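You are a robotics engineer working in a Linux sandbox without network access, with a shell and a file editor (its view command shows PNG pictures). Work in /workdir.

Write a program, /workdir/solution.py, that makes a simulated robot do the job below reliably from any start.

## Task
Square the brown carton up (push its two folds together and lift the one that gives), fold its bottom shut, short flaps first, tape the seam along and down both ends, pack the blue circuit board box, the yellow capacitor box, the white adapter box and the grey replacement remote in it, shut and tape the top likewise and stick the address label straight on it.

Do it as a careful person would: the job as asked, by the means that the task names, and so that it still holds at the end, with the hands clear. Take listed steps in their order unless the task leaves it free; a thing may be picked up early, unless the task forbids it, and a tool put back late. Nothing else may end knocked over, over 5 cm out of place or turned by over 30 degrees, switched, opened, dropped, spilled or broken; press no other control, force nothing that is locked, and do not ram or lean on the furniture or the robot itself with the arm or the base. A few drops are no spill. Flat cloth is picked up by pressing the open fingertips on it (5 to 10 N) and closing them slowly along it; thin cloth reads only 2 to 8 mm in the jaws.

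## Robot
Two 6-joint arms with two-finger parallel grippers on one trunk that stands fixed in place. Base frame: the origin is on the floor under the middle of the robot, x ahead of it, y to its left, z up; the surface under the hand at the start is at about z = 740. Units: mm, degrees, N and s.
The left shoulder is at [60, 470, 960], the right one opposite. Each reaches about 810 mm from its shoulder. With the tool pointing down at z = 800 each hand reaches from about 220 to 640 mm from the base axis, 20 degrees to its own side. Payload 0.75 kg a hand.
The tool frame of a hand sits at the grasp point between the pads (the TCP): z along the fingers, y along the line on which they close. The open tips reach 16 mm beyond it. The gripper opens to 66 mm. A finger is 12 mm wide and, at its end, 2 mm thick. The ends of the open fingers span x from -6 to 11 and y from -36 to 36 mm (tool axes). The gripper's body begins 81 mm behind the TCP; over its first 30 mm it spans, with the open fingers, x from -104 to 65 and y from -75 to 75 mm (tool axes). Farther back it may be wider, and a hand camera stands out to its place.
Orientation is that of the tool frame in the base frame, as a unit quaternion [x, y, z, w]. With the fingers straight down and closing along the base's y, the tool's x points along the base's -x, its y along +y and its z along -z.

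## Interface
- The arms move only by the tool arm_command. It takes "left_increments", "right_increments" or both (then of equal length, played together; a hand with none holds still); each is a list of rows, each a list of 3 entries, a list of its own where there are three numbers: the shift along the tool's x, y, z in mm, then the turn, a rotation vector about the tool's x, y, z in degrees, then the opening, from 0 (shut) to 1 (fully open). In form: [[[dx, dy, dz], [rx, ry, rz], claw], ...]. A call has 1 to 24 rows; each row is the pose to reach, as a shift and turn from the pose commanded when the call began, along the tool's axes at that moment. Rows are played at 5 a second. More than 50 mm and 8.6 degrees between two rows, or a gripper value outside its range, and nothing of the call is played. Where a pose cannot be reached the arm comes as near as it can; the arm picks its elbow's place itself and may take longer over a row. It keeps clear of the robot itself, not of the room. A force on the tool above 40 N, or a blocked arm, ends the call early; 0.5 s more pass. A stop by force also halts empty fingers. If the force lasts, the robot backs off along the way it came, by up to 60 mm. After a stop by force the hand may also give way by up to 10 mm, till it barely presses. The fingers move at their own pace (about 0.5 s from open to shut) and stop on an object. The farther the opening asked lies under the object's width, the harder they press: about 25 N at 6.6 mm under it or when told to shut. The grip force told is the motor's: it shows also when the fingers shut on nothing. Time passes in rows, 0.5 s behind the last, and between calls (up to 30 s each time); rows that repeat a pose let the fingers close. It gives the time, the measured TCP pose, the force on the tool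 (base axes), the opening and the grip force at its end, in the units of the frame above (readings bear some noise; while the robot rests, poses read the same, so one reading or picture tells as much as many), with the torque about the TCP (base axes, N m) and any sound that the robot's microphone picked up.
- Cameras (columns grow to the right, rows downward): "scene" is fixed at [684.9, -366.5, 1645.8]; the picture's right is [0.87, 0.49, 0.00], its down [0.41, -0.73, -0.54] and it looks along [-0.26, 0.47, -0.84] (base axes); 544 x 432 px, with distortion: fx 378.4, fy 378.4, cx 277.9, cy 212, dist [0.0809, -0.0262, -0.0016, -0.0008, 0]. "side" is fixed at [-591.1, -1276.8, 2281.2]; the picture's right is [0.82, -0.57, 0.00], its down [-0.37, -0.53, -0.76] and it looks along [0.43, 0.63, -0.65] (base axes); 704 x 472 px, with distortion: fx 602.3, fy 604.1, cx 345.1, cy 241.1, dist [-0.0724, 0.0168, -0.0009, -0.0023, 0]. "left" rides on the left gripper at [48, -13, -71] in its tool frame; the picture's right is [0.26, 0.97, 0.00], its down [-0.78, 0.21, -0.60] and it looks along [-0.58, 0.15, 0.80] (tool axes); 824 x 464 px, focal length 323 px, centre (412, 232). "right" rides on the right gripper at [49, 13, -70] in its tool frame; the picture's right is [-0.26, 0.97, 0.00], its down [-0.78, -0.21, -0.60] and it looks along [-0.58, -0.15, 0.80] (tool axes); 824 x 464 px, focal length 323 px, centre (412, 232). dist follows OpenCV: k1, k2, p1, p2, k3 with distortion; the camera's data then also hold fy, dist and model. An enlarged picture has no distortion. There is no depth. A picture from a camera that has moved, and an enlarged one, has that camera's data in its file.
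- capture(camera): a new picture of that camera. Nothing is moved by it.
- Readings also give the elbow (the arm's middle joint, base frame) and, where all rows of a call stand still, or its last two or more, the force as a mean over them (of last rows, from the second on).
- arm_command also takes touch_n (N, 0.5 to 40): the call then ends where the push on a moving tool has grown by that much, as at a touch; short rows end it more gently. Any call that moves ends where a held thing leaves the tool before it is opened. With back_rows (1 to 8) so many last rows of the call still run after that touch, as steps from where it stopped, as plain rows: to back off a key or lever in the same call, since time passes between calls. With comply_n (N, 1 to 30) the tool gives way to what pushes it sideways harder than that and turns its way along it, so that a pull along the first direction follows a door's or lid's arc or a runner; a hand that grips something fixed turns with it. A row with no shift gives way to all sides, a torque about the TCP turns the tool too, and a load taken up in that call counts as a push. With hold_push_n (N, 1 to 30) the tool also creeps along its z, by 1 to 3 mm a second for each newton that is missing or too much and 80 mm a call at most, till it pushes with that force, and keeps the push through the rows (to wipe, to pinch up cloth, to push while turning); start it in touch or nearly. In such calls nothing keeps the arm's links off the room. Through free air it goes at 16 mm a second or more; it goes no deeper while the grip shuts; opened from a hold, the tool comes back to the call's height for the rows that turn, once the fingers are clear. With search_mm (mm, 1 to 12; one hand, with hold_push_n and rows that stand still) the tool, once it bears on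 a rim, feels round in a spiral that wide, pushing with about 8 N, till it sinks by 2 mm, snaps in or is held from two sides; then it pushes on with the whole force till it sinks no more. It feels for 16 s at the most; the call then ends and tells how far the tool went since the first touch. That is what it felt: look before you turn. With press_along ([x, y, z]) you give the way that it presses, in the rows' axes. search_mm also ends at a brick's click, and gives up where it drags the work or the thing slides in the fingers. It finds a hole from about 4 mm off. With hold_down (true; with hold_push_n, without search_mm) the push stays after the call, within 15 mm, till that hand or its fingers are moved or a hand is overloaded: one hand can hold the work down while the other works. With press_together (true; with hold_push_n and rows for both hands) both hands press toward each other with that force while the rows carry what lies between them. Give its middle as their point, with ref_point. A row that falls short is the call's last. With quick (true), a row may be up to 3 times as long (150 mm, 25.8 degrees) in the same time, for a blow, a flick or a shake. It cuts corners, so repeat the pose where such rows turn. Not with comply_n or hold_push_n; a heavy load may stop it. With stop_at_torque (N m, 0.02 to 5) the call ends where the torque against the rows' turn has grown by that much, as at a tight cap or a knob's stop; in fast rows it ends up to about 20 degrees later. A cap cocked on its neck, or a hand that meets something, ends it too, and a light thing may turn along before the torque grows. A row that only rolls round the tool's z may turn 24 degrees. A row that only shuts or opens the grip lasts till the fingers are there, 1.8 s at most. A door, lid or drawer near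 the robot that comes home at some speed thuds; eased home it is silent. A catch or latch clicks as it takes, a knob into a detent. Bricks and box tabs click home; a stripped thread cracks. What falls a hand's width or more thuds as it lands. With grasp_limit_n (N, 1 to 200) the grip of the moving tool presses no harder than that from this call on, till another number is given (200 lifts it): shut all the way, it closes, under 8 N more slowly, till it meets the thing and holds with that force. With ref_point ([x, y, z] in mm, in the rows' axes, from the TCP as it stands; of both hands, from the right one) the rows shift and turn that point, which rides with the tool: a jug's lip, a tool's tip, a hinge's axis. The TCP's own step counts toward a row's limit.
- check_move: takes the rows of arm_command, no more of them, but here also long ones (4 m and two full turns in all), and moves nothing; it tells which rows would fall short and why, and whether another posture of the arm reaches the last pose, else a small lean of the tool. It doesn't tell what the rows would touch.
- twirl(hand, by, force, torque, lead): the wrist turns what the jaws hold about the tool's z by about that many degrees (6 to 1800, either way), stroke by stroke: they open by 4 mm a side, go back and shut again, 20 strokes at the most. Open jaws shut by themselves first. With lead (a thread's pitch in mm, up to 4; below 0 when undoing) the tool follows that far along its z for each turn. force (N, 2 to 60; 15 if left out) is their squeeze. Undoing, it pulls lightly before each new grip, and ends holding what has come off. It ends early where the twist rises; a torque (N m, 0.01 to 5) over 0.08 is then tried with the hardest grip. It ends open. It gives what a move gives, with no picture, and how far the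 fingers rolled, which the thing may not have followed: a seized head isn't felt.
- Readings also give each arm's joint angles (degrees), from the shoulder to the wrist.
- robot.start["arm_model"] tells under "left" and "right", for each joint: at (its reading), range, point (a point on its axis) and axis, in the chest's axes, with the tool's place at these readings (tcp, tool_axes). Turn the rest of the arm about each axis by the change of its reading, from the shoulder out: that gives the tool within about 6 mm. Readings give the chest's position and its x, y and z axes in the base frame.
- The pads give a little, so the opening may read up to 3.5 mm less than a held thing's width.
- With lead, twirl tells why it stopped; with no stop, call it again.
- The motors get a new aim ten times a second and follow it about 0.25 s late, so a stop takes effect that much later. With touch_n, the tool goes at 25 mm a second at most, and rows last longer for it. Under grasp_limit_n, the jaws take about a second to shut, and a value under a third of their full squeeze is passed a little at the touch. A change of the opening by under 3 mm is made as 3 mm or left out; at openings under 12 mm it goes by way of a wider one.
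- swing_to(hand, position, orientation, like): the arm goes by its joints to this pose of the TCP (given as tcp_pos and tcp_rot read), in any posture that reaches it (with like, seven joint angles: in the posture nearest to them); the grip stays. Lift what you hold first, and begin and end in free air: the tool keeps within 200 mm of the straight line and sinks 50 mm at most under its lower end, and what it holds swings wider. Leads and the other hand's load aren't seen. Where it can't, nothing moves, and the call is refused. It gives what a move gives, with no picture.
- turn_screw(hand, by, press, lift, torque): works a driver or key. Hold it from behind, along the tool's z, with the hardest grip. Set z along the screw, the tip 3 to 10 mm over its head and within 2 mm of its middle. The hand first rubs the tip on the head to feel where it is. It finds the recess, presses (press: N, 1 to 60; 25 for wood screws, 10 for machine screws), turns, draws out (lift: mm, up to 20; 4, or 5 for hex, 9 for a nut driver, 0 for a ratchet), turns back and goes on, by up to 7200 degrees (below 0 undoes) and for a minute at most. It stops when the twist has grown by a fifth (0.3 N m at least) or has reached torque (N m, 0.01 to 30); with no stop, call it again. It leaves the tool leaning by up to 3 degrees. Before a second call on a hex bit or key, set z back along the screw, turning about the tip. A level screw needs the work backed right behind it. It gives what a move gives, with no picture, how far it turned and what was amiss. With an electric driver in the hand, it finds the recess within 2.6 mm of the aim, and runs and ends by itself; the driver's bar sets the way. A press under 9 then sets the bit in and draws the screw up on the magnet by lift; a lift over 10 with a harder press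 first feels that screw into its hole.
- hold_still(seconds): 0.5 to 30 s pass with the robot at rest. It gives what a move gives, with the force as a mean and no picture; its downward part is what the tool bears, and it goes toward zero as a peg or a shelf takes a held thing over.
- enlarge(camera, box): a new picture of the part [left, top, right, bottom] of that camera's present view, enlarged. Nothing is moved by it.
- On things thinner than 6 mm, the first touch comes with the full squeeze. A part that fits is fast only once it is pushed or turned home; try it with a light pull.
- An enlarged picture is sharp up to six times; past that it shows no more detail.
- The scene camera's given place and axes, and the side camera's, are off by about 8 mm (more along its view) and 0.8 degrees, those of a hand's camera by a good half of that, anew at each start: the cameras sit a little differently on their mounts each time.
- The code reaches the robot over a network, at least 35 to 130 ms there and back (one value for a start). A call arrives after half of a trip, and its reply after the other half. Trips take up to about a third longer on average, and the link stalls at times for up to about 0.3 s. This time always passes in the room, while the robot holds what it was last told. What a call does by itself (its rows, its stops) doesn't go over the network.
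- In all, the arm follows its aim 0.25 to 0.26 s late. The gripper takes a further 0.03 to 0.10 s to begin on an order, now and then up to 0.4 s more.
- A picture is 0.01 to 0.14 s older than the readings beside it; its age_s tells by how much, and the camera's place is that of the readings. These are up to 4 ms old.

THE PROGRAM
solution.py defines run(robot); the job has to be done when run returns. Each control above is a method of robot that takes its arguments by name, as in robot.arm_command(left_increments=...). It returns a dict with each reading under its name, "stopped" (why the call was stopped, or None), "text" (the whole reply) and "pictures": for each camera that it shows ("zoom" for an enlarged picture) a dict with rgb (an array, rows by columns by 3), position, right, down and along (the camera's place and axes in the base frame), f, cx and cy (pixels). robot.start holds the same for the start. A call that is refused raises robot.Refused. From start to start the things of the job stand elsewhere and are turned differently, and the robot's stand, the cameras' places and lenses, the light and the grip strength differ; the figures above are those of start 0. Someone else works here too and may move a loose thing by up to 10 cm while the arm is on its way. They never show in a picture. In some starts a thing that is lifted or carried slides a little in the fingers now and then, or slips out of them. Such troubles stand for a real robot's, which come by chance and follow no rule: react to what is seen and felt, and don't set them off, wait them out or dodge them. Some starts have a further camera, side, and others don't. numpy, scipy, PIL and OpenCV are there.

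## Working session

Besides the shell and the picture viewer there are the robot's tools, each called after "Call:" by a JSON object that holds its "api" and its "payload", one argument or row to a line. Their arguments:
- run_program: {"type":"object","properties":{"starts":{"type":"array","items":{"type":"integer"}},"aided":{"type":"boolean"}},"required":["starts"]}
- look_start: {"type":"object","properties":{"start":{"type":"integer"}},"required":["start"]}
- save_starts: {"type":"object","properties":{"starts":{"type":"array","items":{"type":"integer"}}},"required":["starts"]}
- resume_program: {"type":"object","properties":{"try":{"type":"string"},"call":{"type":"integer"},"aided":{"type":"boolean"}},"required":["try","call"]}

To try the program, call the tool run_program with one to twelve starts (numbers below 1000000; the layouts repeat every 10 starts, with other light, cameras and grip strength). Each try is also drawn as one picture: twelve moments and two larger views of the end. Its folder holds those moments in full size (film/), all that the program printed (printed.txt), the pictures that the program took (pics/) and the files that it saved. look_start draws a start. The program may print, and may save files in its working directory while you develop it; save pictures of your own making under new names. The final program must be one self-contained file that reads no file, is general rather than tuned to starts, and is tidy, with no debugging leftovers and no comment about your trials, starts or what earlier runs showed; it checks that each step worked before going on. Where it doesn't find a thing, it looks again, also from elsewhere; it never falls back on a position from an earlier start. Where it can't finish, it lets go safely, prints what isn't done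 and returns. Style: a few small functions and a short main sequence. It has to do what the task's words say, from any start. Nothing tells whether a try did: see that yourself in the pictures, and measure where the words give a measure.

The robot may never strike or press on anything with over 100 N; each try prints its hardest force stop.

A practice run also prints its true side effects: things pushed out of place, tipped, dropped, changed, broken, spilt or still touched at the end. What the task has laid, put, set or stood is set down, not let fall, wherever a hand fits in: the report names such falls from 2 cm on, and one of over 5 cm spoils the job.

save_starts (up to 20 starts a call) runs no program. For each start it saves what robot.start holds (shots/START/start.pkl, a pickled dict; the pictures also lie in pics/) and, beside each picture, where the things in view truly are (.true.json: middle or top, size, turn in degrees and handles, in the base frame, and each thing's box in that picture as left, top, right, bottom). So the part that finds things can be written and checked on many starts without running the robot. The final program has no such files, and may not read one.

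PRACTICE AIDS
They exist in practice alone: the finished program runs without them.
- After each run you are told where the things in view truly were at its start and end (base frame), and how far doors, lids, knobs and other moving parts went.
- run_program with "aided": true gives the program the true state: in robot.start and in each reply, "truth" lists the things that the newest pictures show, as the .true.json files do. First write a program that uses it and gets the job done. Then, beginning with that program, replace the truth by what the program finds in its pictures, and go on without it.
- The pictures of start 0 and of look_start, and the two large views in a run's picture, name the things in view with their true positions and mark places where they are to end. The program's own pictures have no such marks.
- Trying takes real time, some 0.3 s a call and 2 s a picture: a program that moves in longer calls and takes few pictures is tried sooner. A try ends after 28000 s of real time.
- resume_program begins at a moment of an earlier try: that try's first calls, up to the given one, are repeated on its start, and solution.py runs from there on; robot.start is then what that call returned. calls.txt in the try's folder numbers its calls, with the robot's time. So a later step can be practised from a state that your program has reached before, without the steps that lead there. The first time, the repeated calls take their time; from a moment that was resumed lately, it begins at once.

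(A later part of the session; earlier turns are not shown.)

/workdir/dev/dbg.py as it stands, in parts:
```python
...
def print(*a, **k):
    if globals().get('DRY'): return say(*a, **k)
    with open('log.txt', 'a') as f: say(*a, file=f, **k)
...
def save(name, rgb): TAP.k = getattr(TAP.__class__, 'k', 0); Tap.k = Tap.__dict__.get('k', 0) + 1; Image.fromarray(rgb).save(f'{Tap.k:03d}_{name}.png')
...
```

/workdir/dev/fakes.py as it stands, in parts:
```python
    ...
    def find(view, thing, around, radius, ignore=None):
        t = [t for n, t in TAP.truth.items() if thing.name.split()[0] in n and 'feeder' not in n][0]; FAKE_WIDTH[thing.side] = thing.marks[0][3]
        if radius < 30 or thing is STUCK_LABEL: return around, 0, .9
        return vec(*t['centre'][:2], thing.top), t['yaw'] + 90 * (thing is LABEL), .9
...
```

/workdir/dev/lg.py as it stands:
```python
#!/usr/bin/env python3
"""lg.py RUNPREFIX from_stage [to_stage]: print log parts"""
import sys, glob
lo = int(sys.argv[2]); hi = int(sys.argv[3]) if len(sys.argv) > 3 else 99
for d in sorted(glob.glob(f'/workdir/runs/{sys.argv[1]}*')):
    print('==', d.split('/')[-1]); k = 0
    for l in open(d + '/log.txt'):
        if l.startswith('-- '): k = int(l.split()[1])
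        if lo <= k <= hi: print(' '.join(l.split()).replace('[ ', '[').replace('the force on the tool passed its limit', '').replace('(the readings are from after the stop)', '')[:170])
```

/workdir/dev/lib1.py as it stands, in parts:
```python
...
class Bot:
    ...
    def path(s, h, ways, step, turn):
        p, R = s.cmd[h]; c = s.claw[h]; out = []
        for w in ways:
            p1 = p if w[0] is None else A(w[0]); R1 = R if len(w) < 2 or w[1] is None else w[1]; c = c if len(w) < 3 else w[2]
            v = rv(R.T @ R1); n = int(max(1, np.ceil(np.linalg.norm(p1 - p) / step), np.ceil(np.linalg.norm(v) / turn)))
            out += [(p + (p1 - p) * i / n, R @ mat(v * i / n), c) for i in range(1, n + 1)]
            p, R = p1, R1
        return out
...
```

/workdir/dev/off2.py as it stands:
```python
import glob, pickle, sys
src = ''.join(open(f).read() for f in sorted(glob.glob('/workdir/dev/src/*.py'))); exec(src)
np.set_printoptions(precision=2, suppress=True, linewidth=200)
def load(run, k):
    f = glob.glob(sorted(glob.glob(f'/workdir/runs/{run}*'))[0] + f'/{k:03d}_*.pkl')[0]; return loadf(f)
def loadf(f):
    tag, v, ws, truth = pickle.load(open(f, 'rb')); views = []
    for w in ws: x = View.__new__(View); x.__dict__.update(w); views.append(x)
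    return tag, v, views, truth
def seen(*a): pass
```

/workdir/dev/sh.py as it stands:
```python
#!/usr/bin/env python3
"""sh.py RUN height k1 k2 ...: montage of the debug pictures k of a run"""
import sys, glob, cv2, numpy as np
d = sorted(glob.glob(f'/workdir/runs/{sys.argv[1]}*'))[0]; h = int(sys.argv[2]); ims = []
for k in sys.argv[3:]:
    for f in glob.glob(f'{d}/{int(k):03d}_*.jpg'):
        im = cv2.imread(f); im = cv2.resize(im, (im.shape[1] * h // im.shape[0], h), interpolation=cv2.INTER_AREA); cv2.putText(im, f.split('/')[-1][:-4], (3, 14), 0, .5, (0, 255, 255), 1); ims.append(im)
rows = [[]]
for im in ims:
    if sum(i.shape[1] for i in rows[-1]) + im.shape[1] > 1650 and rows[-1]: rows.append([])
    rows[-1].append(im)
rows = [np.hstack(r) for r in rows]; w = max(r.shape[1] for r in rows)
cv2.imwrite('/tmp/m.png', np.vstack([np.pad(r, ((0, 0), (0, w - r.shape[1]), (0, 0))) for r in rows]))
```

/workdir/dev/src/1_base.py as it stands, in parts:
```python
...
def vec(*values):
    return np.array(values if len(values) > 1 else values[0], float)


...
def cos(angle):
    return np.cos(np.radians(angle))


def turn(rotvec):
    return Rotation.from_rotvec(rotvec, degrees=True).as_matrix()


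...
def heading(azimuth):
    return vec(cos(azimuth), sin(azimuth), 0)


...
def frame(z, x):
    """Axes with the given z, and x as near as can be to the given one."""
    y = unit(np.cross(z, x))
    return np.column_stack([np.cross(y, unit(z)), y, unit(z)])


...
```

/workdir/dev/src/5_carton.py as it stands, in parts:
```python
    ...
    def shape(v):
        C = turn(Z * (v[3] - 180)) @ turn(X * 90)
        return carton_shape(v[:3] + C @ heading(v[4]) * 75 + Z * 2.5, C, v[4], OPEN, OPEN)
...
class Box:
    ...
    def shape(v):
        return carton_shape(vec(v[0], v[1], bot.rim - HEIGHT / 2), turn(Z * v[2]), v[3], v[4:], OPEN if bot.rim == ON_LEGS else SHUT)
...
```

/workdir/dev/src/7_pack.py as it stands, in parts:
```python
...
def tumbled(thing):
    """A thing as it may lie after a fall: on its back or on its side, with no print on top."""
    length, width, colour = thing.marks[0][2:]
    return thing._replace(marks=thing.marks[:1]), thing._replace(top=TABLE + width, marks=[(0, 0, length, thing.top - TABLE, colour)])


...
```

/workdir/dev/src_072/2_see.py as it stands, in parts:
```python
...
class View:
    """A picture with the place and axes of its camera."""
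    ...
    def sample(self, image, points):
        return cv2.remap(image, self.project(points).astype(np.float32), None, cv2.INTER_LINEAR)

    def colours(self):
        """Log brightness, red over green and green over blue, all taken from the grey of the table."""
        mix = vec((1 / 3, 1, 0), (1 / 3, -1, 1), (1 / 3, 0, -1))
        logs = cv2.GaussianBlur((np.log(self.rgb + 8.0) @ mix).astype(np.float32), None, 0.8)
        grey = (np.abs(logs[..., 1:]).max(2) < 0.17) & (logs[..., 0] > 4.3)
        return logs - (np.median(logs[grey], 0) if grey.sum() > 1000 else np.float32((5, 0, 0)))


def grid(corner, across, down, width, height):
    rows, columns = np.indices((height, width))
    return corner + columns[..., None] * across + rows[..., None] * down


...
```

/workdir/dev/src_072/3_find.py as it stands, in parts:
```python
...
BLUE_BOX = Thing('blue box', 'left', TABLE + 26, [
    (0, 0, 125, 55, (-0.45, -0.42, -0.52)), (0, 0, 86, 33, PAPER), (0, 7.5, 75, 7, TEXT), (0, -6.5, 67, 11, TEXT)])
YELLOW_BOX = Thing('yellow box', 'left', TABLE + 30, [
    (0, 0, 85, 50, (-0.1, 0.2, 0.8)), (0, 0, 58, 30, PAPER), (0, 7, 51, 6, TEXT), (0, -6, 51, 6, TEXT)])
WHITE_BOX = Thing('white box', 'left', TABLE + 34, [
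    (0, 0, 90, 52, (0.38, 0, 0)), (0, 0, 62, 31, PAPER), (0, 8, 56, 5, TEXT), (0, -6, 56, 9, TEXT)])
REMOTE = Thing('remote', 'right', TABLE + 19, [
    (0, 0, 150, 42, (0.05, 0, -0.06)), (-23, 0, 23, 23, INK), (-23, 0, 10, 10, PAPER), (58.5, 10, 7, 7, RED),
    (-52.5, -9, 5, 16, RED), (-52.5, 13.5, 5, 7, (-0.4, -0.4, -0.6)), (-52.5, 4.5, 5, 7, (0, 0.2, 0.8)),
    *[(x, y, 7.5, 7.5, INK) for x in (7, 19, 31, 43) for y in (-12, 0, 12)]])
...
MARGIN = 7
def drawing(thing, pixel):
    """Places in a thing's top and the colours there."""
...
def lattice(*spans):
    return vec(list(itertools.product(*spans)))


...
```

View /tmp/m.png

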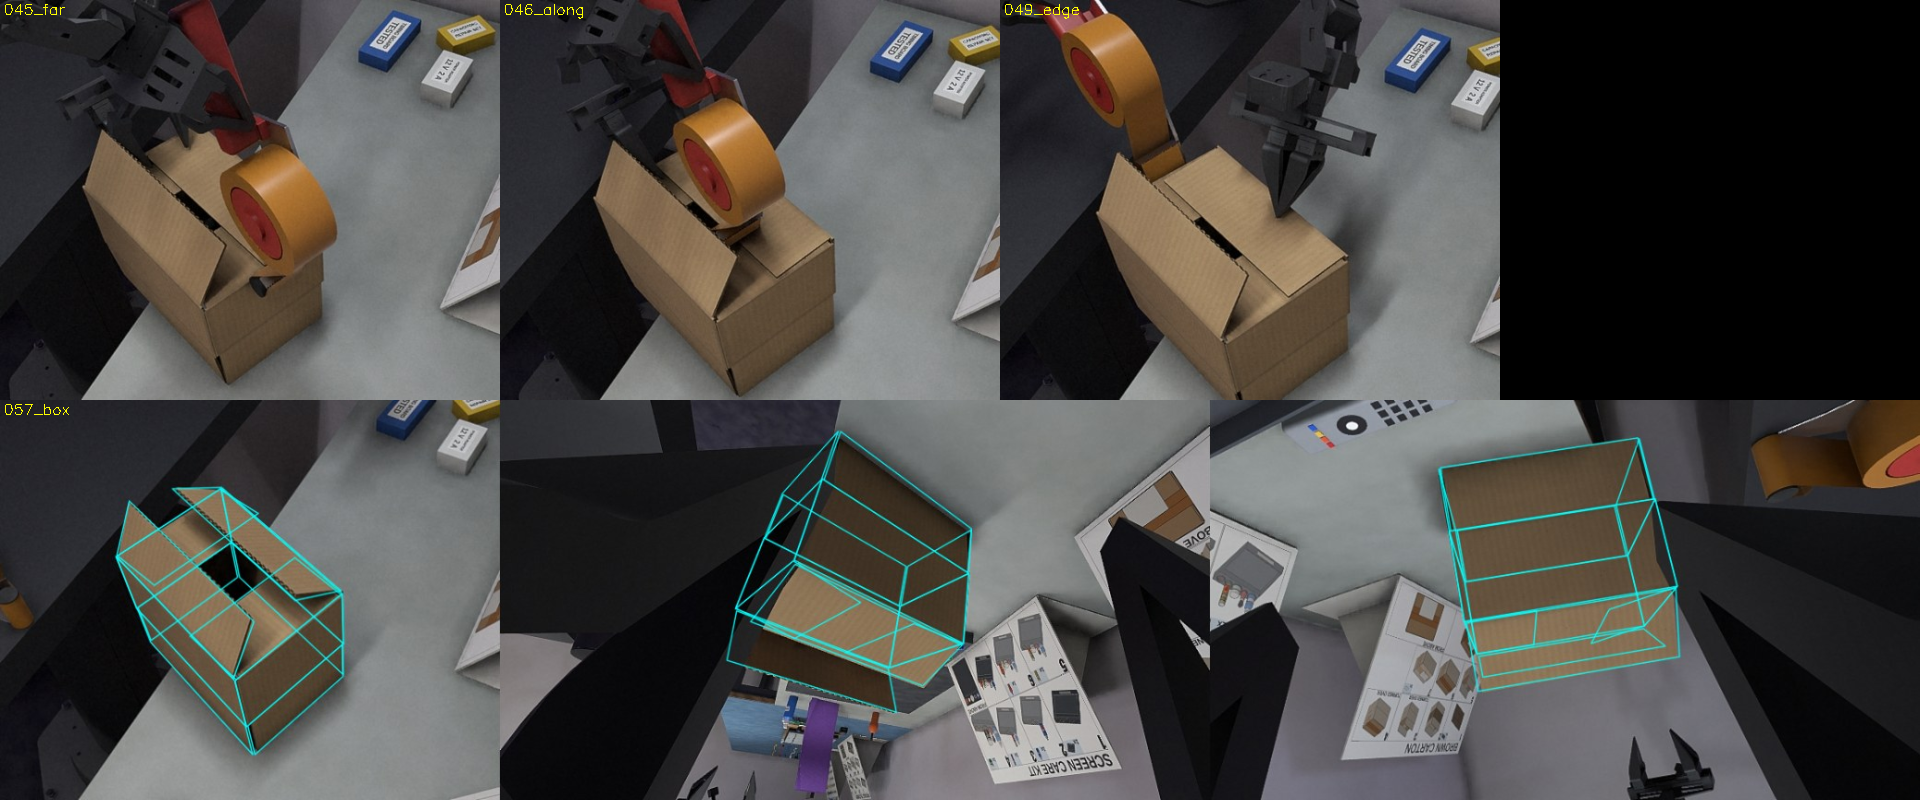

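```bash
cd /workdir/dev; cat > al2.py <<'E'
import glob,re,sys
for d in sorted(sum((glob.glob(f'../runs/{a}*') for a in sys.argv[1:]), [])):
    L=open(d+'/log.txt').read().split('\n')
    for i,l in enumerate(L):
        if 's along ' in l:
            far,near,h0=L[i-1],L[i-2],L[i-3]; h1=next(x for x in L[i:] if ' held ' in x)
            def n(s,p): return [float(v) for v in re.search(p,s)[1].split()]
            try:
                R=lambda s:n(s,r'ROLLER\[(.*?)\]'); E=lambda s:n(s,r'r:e\[(.*?)\]'); H=lambda s:n(s,r'\[(.*?)\]')
                if R(far)[2] < -8 or R(l)[0] > 50 or i % 3 == 0: print(d[-11:-8],d[-2:],'top' if ' 792]' in l else 'bot','near',R(near)[::2],'e',E(near)[2],'far',R(far)[::2],'e',E(far)[2],'hold',H(h0)[0],H(h1)[0],'along',R(l)[0])
            except Exception: pass
E
python3 al2.py 072 073 | sed 's/\.0\b//g'; grep -h -B1 "s straddle" ../runs/072*/log.txt | grep " box " | sed 's/.*box //; s/ q0.*//' | awk '{print $(NF-1), $NF}' | tr '\n' ' '
```

```text
072 20 top near [143, -56] e 0 far [116, -1] e 6 hold -193.9 -195.8 along 35
072 22 bot near [144, -57] e -3 far [124, -3] e 3 hold -191.7 -193.7 along 38
072 23 bot near [140, -59] e -4 far [121, -1] e 4 hold -193.8 -195 along 39
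072 23 top near [142, -56] e 0 far [118, 1] e 8 hold -194.2 -197.3 along 56
072 24 bot near [142, -55] e -1 far [120, 1] e 7 hold -192.2 -195.5 along 37
072 24 top near [136, -57] e 0 far [122, -5] e 2 hold -189.4 -196.3 along 37
072 25 bot near [147, -54] e 0 far [125, -1] e 5 hold -193.4 -196 along 38
072 27 bot near [141, -57] e 0 far [127, -8] e 1 hold -189.1 -193.6 along 51
072 27 top near [138, -58] e -1 far [122, -7] e 2 hold -193 -198.3 along 53
072 28 bot near [144, -54] e 0 far [119, 1] e 5 hold -193.1 -194.9 along 51
072 28 top near [141, -57] e -1 far [124, -13] e -5 hold -192.6 -198.1 along 68
072 29 bot near [144, -57] e -2 far [128, -9] e -3 hold -192.1 -196 along 55
073 21 bot near [141, -57] e -3 far [128, -11] e -3 hold -202.7 -204.3 along 48
073 21 bot near [141, -60] e -1 far [128, -14] e -3 hold -197.4 -204.7 along 47
073 23 top near [139, -62] e -4 far [124, -13] e -4 hold -196.4 -203.8 along 72
073 26 top near [134, -58] e -3 far [117, 0] e 6 hold -194 -196.8 along 35
073 28 bot near [143, -55] e -1 far [128, -11] e -5 hold -194.5 -197 along 45
073 30 bot near [141, -57] e -3 far [124, -1] e 5 hold -193 -196.9 along 39
073 31 bot near [144, -58] e -3 far [130, -12] e -5 hold -193.3 -196 along 45
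073 31 top near [137, -58] e -1 far [122, -15] e -6 hold -199.4 -207.2 along 70
073 32 bot near [139, -61] e -2 far [123, -13] e -1 hold -194.3 -197.3 along 71
073 32 bot near [135, -60] e -4 far [123, -13] e -4 hold -191.7 -197.1 along 36
073 35 top near [138, -58] e -3 far [117, -2] e 5 hold -193.6 -196.3 along 34
073 37 bot near [145, -58] e -3 far [129, -11] e -5 hold -192.9 -195.1 along 45
55.3 54.6] 52.9 51.1] 55.3 54.9] 52.5 52.9] 54.8 54.8] 51.4 52.4] 96.3 90.6] 55.8 55.4] 53. ] 55.4 54.7] 52.8 51.8] 55.4 55.1] 52.5 51.5] 55.4 53.9] 53. 50.6] 93. ] 55.4 56.4] 53.4 54.3] 
```

```bash
cd /workdir/dev; for s in 11 16; do tail -n 4 ../runs/071_start$s/log.txt | cut -c1-130; done; ./lg.py 073_start37 12 12 | sed -n 2,14p | cut -c1-120; ./lg.py 073_start37 13 13 | sed -n 2,8p | cut -c1-150; ./lg.py 073_start37 12 12 | grep -c .; ./lg.py 073_start34 5 5 | cut -c1-140
```

```text
WITHDRAW 2251.1 
193 2251s mishap l:e[1 2 5]F[ 4 -2  0]w66  blue c[402 -69 757]y-116.0t0 yellow[ 460 -103  762]y-115.0t0 white [337 -44 764]y-116.0
RAISE given up ['_run_module_as_main', '_run_code']
TROUBLE at stage 18 2261.6 given up
WITHDRAW 2335.6 
193 2336s mishap l:e[-3  3  8]F[ 6 -2  1]w66  blue c[398 -73 757]y-116.0t0 yellow[ 464 -103  762]y-118.0t0 white [332 -40 764]y-11
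RAISE given up ['_run_module_as_main', '_run_code']
TROUBLE at stage 18 2346.6 given up
-- 12 pack
119 2049s box [387.9 28.9 -19.6 91.6 -31.9 -35. -41.6 -42.9] q0.88 3 | c[360 -48 792]y160t90 lb90 w88 fb90 bb90 lt-33 rb
120 2057s white box_r200 [537. 430.4 773.3 242.9] q0.75 1 | white [535 427 757]y-117.0t0
121 2067s white box_r110 [535.7 428.1 773.2 63.2] q0.63 1 | white [535 427 757]y-117.0t0
122 2071s white box_r110 [535.9 428.9 773.8 242.7] q0.59 1 | white [535 427 757]y-117.0t0
123 2080s grasp l:e[1 -1 1]F[-1 -1 2]w0 c[360 -48 792]y160t90 white [537 379 771]y-120.0t67 bt-46 bb90 lb90
124 2093s white box_r200 [664.7 406.8 775.7 -1.9] q0.46 1 | white [547 375 766]y-143.0t90
125 2099s white box_r110 [746. 536.7 774.1 104.1] q0.50 1 | white [547 375 766]y-143.0t90
126 2106s white box_r200 [365.9 660.1 774. 233.6] q0.46 1 | white [547 375 766]y-143.0t90
127 2111s white box_r200 [472.3 81.3 776.9 337.1] q0.48 1 | white [547 375 766]y-143.0t90
128 2116s white box_r110 [459.4 -2. 771.3 70.9] q0.41 1 | white [547 375 766]y-143.0t90
129 2121s white box_r200 [387.4 31.4 773. 249.7] q0.52 1 | white [547 375 766]y-143.0t90
130 2130s white box_r110 [458.3 -3.5 768.2 249.5] q0.51 1 | white [547 375 766]y-143.0t90
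-- 13 pack
157 2275s box [419.2 -32.3 -45. 92.8 -12.9 -33.6 -43.1 -46.1] q0.88 3 | c[361 -91 792]y134t90 rt-32 bt-48 w88 rb90
RAISE the left hand cannot reach [501. 97. 906.] ['travel', 'go', 'move', 'plan', 'order']
pack: the left hand cannot reach [501. 97. 906.]
WITHDRAW 2280.3
158 2280s mishap l:e[-51 22 93]F[-12 5 0]w66 c[361 -91 792]y134t90 blue c[418 -33 757]y-137.0t0 yellow[466 -89 762]y-137.0t0 white [547 375 766]y-143.
159 2293s box [418.4 -33.9 -46.2 93.2 -33.3 -35.5 -45. -45.5] q0.87 3 | c[361 -91 792]y134t90 bt-48 rt-32 w88 ft-47 lt-33 rb90 bb90
42
== 073_start34
-- 5 stand_up
20 434s box [434.9 8.2 -5.7 93.7 48.5 1.5 -100.9 68.6] q0.85 3 | c[442 40 742]y-91t0 w92
21 434s lying [446.9 36.1 740.3 87.2 90.1] q0.97 3 | c[442 40 742]y-91t0 w92
22 459s pinch l:e[-2 0 1]F[-4 4 7]w3 c[443 40 742]y-92t0 bb3 w91
23 467s hang l:e[-10 -3 -14]F[7 -8 0]w2 c[354 -135 988]y-25t116 w90
24 471s level l:e[-9 -3 -4]F[-4 7 0]w3 c[340 -138 914]y-28t109 bb13 w89 bt8
25 482s box [355.7 -78.7 -40.9 89.5 -0.8 0.7 -1. -0.2] q0.92 3 | c[303 -133 866]y-40t90 w88
```

```bash
cd /workdir/dev; ./sh.py 073_start31 500 182 184 2>/dev/null; python3 - <<'E'
from PIL import Image
import glob
a=Image.open('/tmp/m.png'); f=sorted(glob.glob('/workdir/shots/1/pics/*side.png')+glob.glob('/workdir/shots/6/pics/*side.png')+glob.glob('/workdir/shots/0/pics/*side.png')); print(f)
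b=Image.open(f[-1]); m=Image.new('RGB',(a.width+b.width,500)); m.paste(a,(0,0)); m.paste(b,(a.width,0)); m.save('/tmp/m.png')
E
```

```text
['/workdir/shots/0/pics/000_side.png', '/workdir/shots/1/pics/000_side.png', '/workdir/shots/6/pics/000_side.png']
```

View /tmp/m.png

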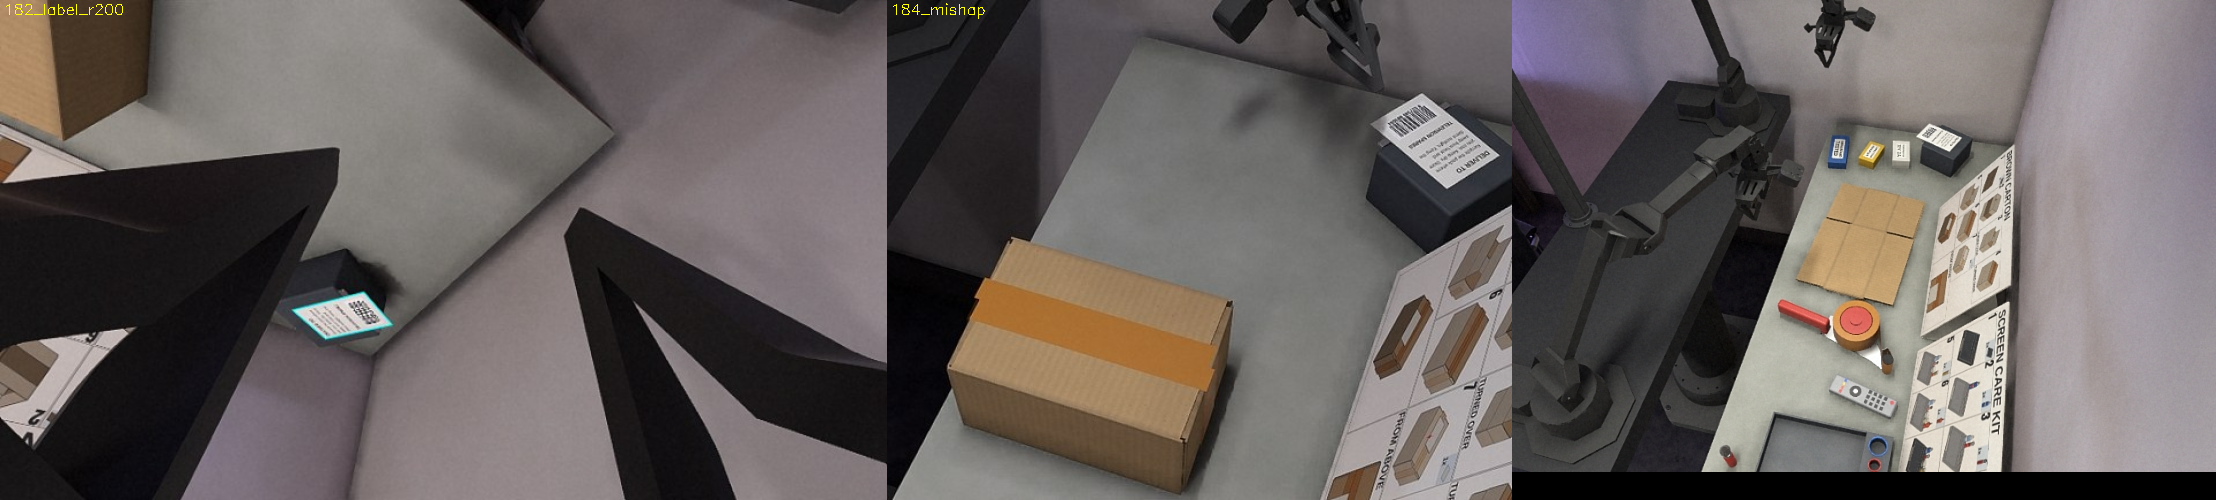

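```bash
cd /workdir/dev; ls ../runs/073_start31 | grep -v "^[0-9]"; tail -n 3 ../runs/073_start31/calls.txt | cut -c1-300; cat > t6.py <<'E'
exec(open('/workdir/dev/off2.py').read())
from PIL import Image
ims = []
for run, k in (('073_start31', 182), ('073_start26', None), ('073_start30', None)):
    f = sorted(glob.glob(f'/workdir/runs/{run}/*label_r200.pkl'))[0]
    tag, v, views, truth = loadf(f); w = views[0]
    top = w.sample(w.rgb, grid(vec(850, 750, 740), -Y, -X, 300, 600))
    for y in range(600, 701, 20): top[::6, 750 - y] = (255, 0, 0)
    ims.append(top)
Image.fromarray(np.hstack(ims)).save('/tmp/m.png')
E
python3 t6.py; grep -B3 -m1 "at 48 N" ../runs/072_start28/log.txt | cut -c1-150
```

```text
calls.txt
film
film.png
log.txt
marks.pkl
pics
printed.txt
solution.py
1286 2789.3 s arm_command
1287 2792.9 s swing_to
1288 2794.3 s swing_to
83 1273s white box_r200 [652.7 487.2 774.2 344.5] q0.49 1 | white [465 327 757]y-60.0t0
84 1279s white box_r110 [701.4 506.6 773.9 165.6] q0.49 1 | white [465 327 757]y-60.0t0
85 1286s white box_r200 [340.8 660.7 773.9  57.5] q0.45 1 | white [465 327 757]y-60.0t0
STOP 1295.7 stopped in row 9 (left hand): the force on the tool passed its limit at 48 N (the readings are from after the stop); the commanded
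```

View /tmp/m.png

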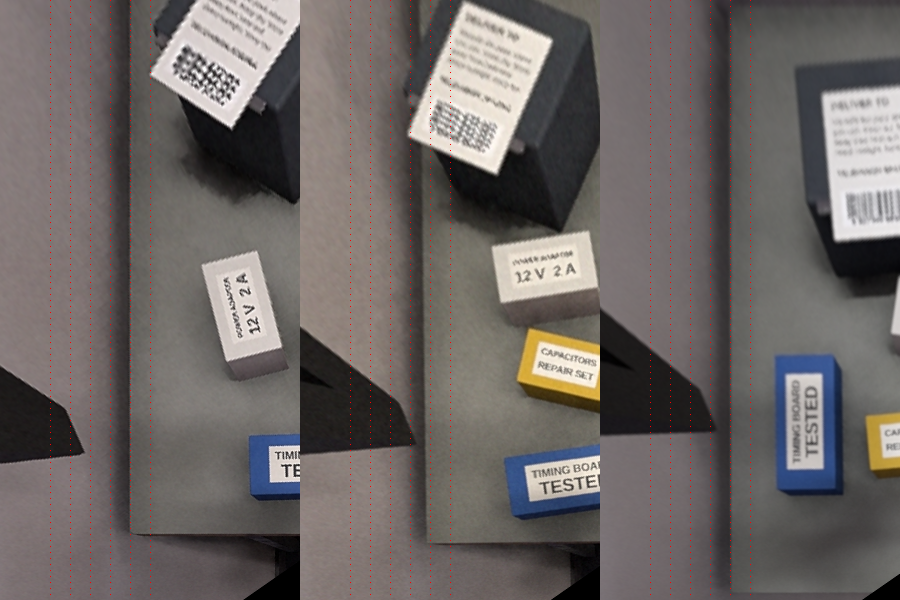

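```bash
cd /workdir/dev; ./lg.py 073_start37 12 12 | sed -n '15,$p' | sed 's/| white.*//; s/white box_//' | cut -c1-70 | paste - - ; ./sh.py 073_start37 380 124 134 135 136
```

```text
TXT 2134.1 left hand out of reach, approached as far as the arm can: r	131 2134s r110 [456.5 -4.4 770.4 248.8] q0.40 1 
132 2144s r200 [605.5 408. 775.5 0.2] q0.46 1 	133 2149s r110 [662.8 378.5 778.6 94.8] q0.45 1 
134 2155s r200 [664.2 408.9 774.7 -1.3] q0.48 1 	135 2160s r110 [748.8 539.3 773.9 104.1] q0.50 1 
136 2168s r200 [362.2 660.5 774.1 233.5] q0.46 1 	137 2168s r200 [360.7 659. 773.9 233.6] q0.60 1 
138 2168s r200 [339. 642.5 791.9 233.6] q0.61 1 	139 2175s r200 [465. 83.1 775.8 336.8] q0.47 1 
140 2180s r110 [458.1 -2. 771.8 69. ] q0.38 1 	141 2180s r200 [558.4 394.3 779.1 48.3] q0.59 1 
142 2192s r110 [539.4 357.6 768.5 216.4] q0.57 1 	143 2196s r110 [634.5 269.4 773.8 292.6] q0.57 1 
144 2202s r110 [514.4 236.3 774. 40.1] q0.64 1 	145 2208s r110 [449.9 230.4 778.6 198.9] q0.67 1 
146 2208s r200 [397.3 222.2 792.8 198.8] q0.66 1 	147 2221s r110 [448.9 185.7 791.8 2.2] q0.56 1 
148 2224s r110 [523.6 134. 791.3 160.7] q0.58 1 	149 2229s r110 [552.9 78.7 791.3 312.4] q0.55 1 
150 2234s r110 [650.7 86.7 792.1 165.8] q0.60 1 	151 2240s r200 [416.4 -31.8 773.8 223. ] q0.53 1 
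152 2250s r110 [370.4 7.6 779.6 45.3] q0.55 1 	153 2254s r110 [374.8 18.8 773.2 45.1] q0.45 1 
RAISE the white box is nowhere to be had ['_run_module_as_main', '_run	154 2264s r80 [417.2 -29.4 780.4 224.1] q0.53 1 
155 2264s r80 [410.7 -20. 808.5 224.1] q0.46 1 	156 2264s r80 [416.3 -29.5 781.9 224.4] q0.68 1 
```

View /tmp/m.png

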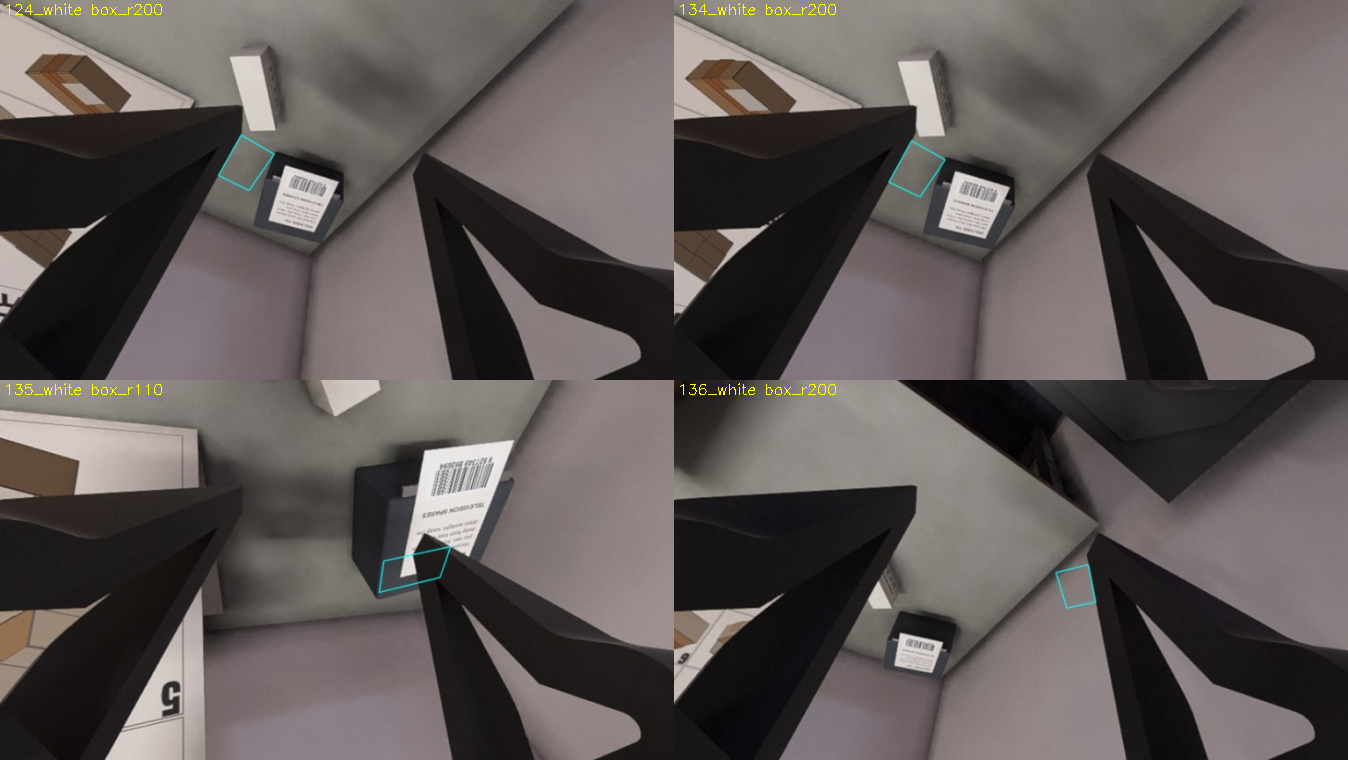

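```bash
cd /workdir/dev
cat > t7.py <<'E'
exec(open('/workdir/dev/off2.py').read())
import os, multiprocessing as mp
cv2.setNumThreads(1)
K = {t.name: t for t in (BLUE_BOX, YELLOW_BOX, WHITE_BOX, REMOTE)}
def one(f):
    tag, v, views, truth = loadf(f); name, r = tag.split('_r'); th = K[name]
    if not views or r not in ('200', '110'): return []
    t = [t for n, t in truth.items() if name.split()[0] in n]
    out = []; colours = np.clip(views[0].colours(), -1, 1)
    spots, image = drawing(th, 1); patch = views[0].sample(colours, vec(v[:3]) + spots @ turn(Z * v[3]).T)
    a, b = (cv2.matchTemplate(patch, image, m)[0, 0] for m in (cv2.TM_CCOEFF_NORMED, cv2.TM_CCORR_NORMED))
    good = bool(t) and norm(vec(t[0]['centre'][:2]) - v[:2]) < 25
    return [(name, r, good, a, b, *(patch - image)[MARGIN:-MARGIN, MARGIN:-MARGIN].mean((0, 1)))]
fs = [f for f in glob.glob('/workdir/runs/07[0-3]*/*_r[12][01]0.pkl') if 'label' not in f]
with mp.Pool(4) as p: R = sum(p.map(one, fs), [])
for name in K:
    for good in (True, False):
        a = vec([r[3:] for r in R if r[0] == name and r[2] == good])
        if len(a): print(name, good, len(a), 'coeff', np.percentile(a[:, 0], (0, 10, 50, 100)), 'corr', np.percentile(a[:, 1], (0, 10, 50, 90, 100)), 'dL', np.percentile(a[:, 2], (0, 50, 100)))
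E
python3 t7.py; nproc
```

```text
blue box True 84 coeff [0.64 0.66 0.71 0.79] corr [0.7  0.75 0.78 0.81 0.82] dL [-0.41 -0.07  0.19]
yellow box True 86 coeff [0.29 0.65 0.76 0.83] corr [0.3  0.71 0.78 0.84 0.87] dL [-0.56 -0.11  0.2 ]
white box True 87 coeff [0.35 0.53 0.67 0.89] corr [0.11 0.33 0.59 0.84 0.91] dL [-0.32 -0.03  0.13]
white box False 40 coeff [-0.1   0.19  0.45  0.55] corr [-0.65 -0.4  -0.09  0.31  0.52] dL [-0.96 -0.35 -0.02]
remote True 84 coeff [0.51 0.69 0.74 0.87] corr [0.56 0.71 0.76 0.82 0.88] dL [-0.18 -0.    0.1 ]
2
```

```bash
cd /workdir/dev; cat > t8.py <<'E'
exec(open('/workdir/dev/off2.py').read())
import os, multiprocessing as mp, functools
cv2.setNumThreads(1)
K = {t.name: t for t in (BLUE_BOX, YELLOW_BOX, WHITE_BOX, REMOTE)}
MODE = sys.argv[1]; base = View.colours
def colours(self):
    c = base(self)
    if 'd' in MODE:
        dark = np.uint8((c[..., 0] < -0.7) & (np.abs(c[..., 1:]).max(2) < 0.3))
        k = self.rgb.shape[0] // 40 | 1
        c[cv2.dilate(cv2.erode(dark, np.ones((k, k))), np.ones((k + 6, k + 6))) > 0] = 0
    if 'c' in MODE: c[..., 0] = np.maximum(c[..., 0], -0.25)
    return c
View.colours = colours
def one(f):
    tag, v, views, truth = loadf(f); name, r = tag.split('_r')
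    if not views: return []
    t = [t for n, t in truth.items() if name.split()[0] in n]; th = K[name]
    lab = [loadf(g)[1] for g in sorted(glob.glob(os.path.dirname(f) + '/*label_r60.pkl'))]
    if not lab: return []
    lab = lab[0]; ax = frame(Z, heading(lab[3]) * np.sign(cos(lab[3])))
    ign = vec(lab[0], lab[1], 817) + np.vstack([lattice((-62, 0), (-43, 43), [0]), lattice((-33, 85), (-58, 58), [0])]) @ ax.T
    out = []
    for kind, thing in enumerate((th, *tumbled(th))):
        lying = t and t[0].get('tilt', 0) > 45
        around = vec(*v[:2], thing.top) if not t or norm(vec(t[0]['centre'][:2]) - v[:2]) > 150 else vec(*(vec(t[0]['centre'][:2]) + v[:2]) / 2, thing.top)
        if kind and not (lying or not t or hash(f) % 4 == 0): continue
        p, a, q = find(views[0], thing, around, int(r), ign)
        good = bool(t) and norm(vec(t[0]['centre'][:2]) - p[:2]) < 25
        out.append((kind, bool(lying), good, q, f[14:], p.round()))
    return out
fs = sorted(f for f in glob.glob(f'/workdir/runs/07[1-3]*/*{sys.argv[2]}*_r[12][01]0.pkl'))
with mp.Pool(2) as p: R = sum(p.map(one, fs), [])
pickle.dump(R, open(f'/tmp/R_{MODE}.pkl', 'wb'))
for kind in range(3):
    for lying in (False, True):
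        for good in (True, False):
            a = [r[3] for r in R if r[:3] == (kind, lying, good)]
            if a: print(MODE, 'kind', kind, 'lying' if lying else '', 'good' if good else 'FALSE', len(a), np.percentile(a, (0, 10, 50, 90, 100)))
E
export PYTHONHASHSEED=0; time python3 t8.py n white; python3 t8.py d white; python3 t8.py dc white
```

```text
n kind 0  good 81 [0.47 0.54 0.67 0.8  0.89]
n kind 0  FALSE 16 [0.4  0.43 0.47 0.58 0.66]
n kind 0 lying FALSE 30 [0.38 0.41 0.47 0.52 0.55]
n kind 1  good 16 [0.6  0.64 0.74 0.86 0.87]
n kind 1  FALSE 4 [0.51 0.53 0.6  0.62 0.62]
n kind 1 lying good 3 [0.57 0.57 0.59 0.63 0.64]
n kind 1 lying FALSE 27 [0.53 0.57 0.64 0.69 0.8 ]
n kind 2  good 8 [0.57 0.6  0.61 0.67 0.68]
n kind 2  FALSE 12 [0.52 0.56 0.6  0.63 0.71]
n kind 2 lying good 6 [0.74 0.75 0.78 0.94 0.95]
n kind 2 lying FALSE 24 [0.51 0.56 0.61 0.66 0.69]
d kind 0  good 84 [0.36 0.54 0.69 0.81 0.89]
d kind 0  FALSE 13 [0.34 0.36 0.45 0.57 0.59]
d kind 0 lying good 2 [0.36 0.37 0.43 0.49 0.5 ]
d kind 0 lying FALSE 28 [0.34 0.38 0.43 0.49 0.61]
d kind 1  good 16 [0.53 0.61 0.74 0.85 0.86]
d kind 1  FALSE 4 [0.41 0.41 0.51 0.73 0.79]
d kind 1 lying good 4 [0.57 0.59 0.64 0.67 0.68]
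d kind 1 lying FALSE 26 [0.49 0.52 0.58 0.66 0.77]
d kind 2  good 7 [0.55 0.58 0.63 0.66 0.68]
d kind 2  FALSE 13 [0.54 0.55 0.59 0.61 0.62]
d kind 2 lying good 6 [0.76 0.77 0.86 0.95 0.96]
d kind 2 lying FALSE 24 [0.51 0.52 0.61 0.68 0.84]
dc kind 0  good 83 [0.39 0.54 0.7  0.83 0.89]
dc kind 0  FALSE 14 [0.38 0.39 0.47 0.6  0.61]
dc kind 0 lying good 1 [0.5 0.5 0.5 0.5 0.5]
dc kind 0 lying FALSE 29 [0.23 0.28 0.46 0.5  0.61]
dc kind 1  good 17 [0.5  0.65 0.76 0.88 0.89]
dc kind 1  FALSE 3 [0.5  0.52 0.64 0.74 0.76]
dc kind 1 lying good 4 [0.56 0.58 0.63 0.66 0.67]
dc kind 1 lying FALSE 26 [0.3  0.36 0.6  0.66 0.77]
dc kind 2  good 10 [0.53 0.55 0.63 0.68 0.69]
dc kind 2  FALSE 10 [0.56 0.6  0.64 0.66 0.67]
dc kind 2 lying good 6 [0.79 0.79 0.87 0.97 0.97]
dc kind 2 lying FALSE 24 [0.34 0.41 0.63 0.68 0.84]
real	3m2.516s
user	5m47.321s
sys	0m0.656s
```

```bash
cd /workdir/dev; cat > t9.py <<'E'
exec(open('/workdir/dev/off2.py').read())
from PIL import Image
R = pickle.load(open(f'/tmp/R_{sys.argv[1]}.pkl', 'rb'))
def tile(r):
    w = loadf('/workdir/runs/' + r[4])[2][0]; im = w.sample(w.rgb, grid(r[5] + (80, 80, 0), -Y, -X, 160, 160)).copy()
    cv2.putText(im, f'{r[0]} {r[3]:.2f} {r[4][9:15]}', (2, 12), 0, .45, (255, 255, 0)); return im
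rows = [sorted([r for r in R if r[0] == 0 and r[2]], key=lambda r: r[3])[:9], sorted([r for r in R if r[0] == 0 and not r[2]], key=lambda r: -r[3])[:9], sorted([r for r in R if r[0] and not r[2]], key=lambda r: -r[3])[:9]]
Image.fromarray(np.vstack([np.hstack([tile(r) for r in row]) for row in rows])).save('/tmp/m.png')
E
python3 t9.py n
```

```text
(no output)
```

View /tmp/m.png

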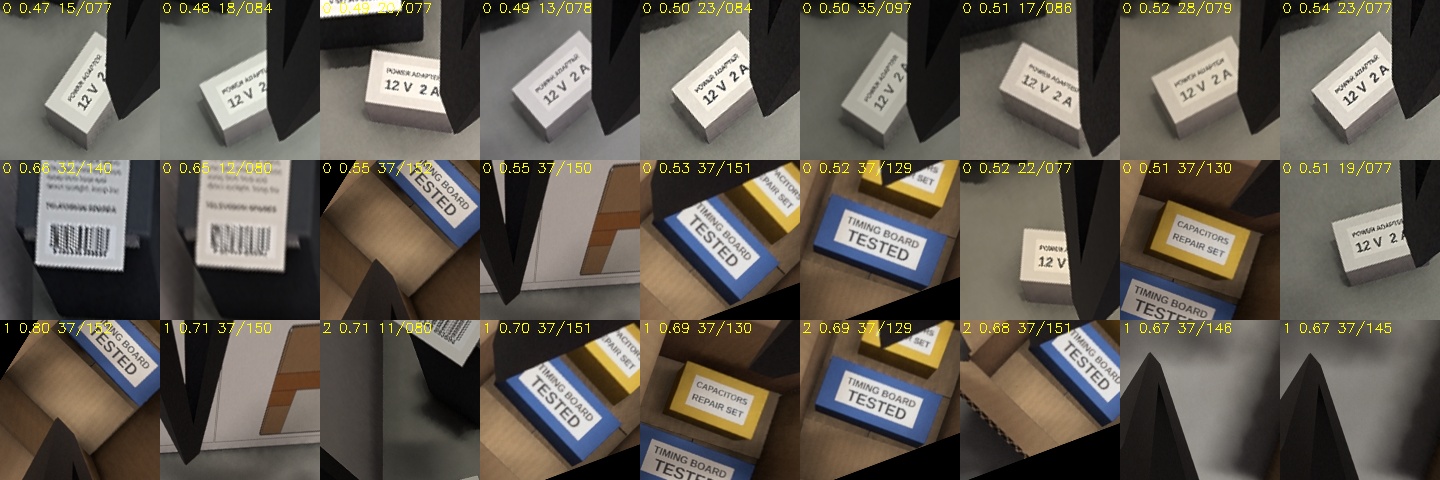

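```bash
cd /workdir/dev; python3 - <<'E'
import pickle, numpy as np
for m in ('n', 'd'):
    R = pickle.load(open(f'/tmp/R_{m}.pkl', 'rb'))
    for rr in ('r200', 'r110'):
        a = sorted(round(float(r[3]), 2) for r in R if r[0] == 0 and r[2] and rr in r[4]); print(m, rr, len(a), a[:10], a[len(a) // 2])
    print([(r[0], round(float(r[3]), 2), r[4][9:15], r[4][-8:-4], r[5][:2].astype(int).tolist()) for r in sorted(R, key=lambda r: -r[3]) if not r[2] and r[5][1] > 200 and r[5][1] < 600][:9])
    print([(r[0], round(float(r[3]), 2), r[4][9:15], r[4][-8:-4]) for r in R if r[1] and r[2]])
E
```

```text
n r200 27 [0.47, 0.48, 0.49, 0.49, 0.5, 0.5, 0.51, 0.52, 0.54, 0.54] 0.71
n r110 54 [0.55, 0.57, 0.58, 0.59, 0.59, 0.6, 0.6, 0.61, 0.62, 0.62] 0.67
[(2, 0.71, '11/080', 'r110', [631, 555]), (1, 0.67, '37/146', 'r200', [449, 230]), (1, 0.67, '37/145', 'r110', [450, 230]), (2, 0.66, '37/132', 'r200', [581, 399]), (2, 0.66, '37/146', 'r200', [398, 222]), (2, 0.66, '37/145', 'r110', [398, 222]), (0, 0.66, '32/140', 'r200', [712, 548]), (1, 0.66, '37/143', 'r110', [650, 270]), (0, 0.65, '12/080', 'r200', [712, 549])]
[(2, 0.92, '37/124', 'r200'), (2, 0.95, '37/127', 'r200'), (1, 0.64, '37/133', 'r110'), (2, 0.78, '37/133', 'r110'), (2, 0.79, '37/134', 'r200'), (1, 0.59, '37/141', 'r200'), (2, 0.74, '37/141', 'r200'), (1, 0.57, '37/142', 'r110'), (2, 0.75, '37/142', 'r110')]
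d r200 31 [0.5, 0.53, 0.55, 0.56, 0.65, 0.65, 0.65, 0.65, 0.66, 0.68] 0.72
d r110 55 [0.36, 0.36, 0.38, 0.47, 0.48, 0.52, 0.54, 0.54, 0.54, 0.55] 0.65
[(2, 0.84, '37/144', 'r110', [549, 273]), (1, 0.79, '11/080', 'r110', [535, 378]), (1, 0.77, '37/144', 'r110', [519, 240]), (1, 0.71, '37/147', 'r110', [431, 333]), (2, 0.67, '37/146', 'r200', [450, 239]), (2, 0.67, '37/145', 'r110', [450, 239]), (1, 0.66, '37/146', 'r200', [441, 230]), (1, 0.65, '37/145', 'r110', [441, 231]), (2, 0.64, '37/139', 'r200', [601, 258])]
[(1, 0.68, '37/124', 'r200'), (2, 0.95, '37/124', 'r200'), (2, 0.96, '37/127', 'r200'), (1, 0.64, '37/133', 'r110'), (2, 0.78, '37/133', 'r110'), (1, 0.64, '37/134', 'r200'), (2, 0.91, '37/134', 'r200'), (0, 0.5, '37/141', 'r200'), (2, 0.82, '37/141', 'r200'), (0, 0.36, '37/142', 'r110'), (1, 0.57, '37/142', 'r110'), (2, 0.76, '37/142', 'r110')]
```

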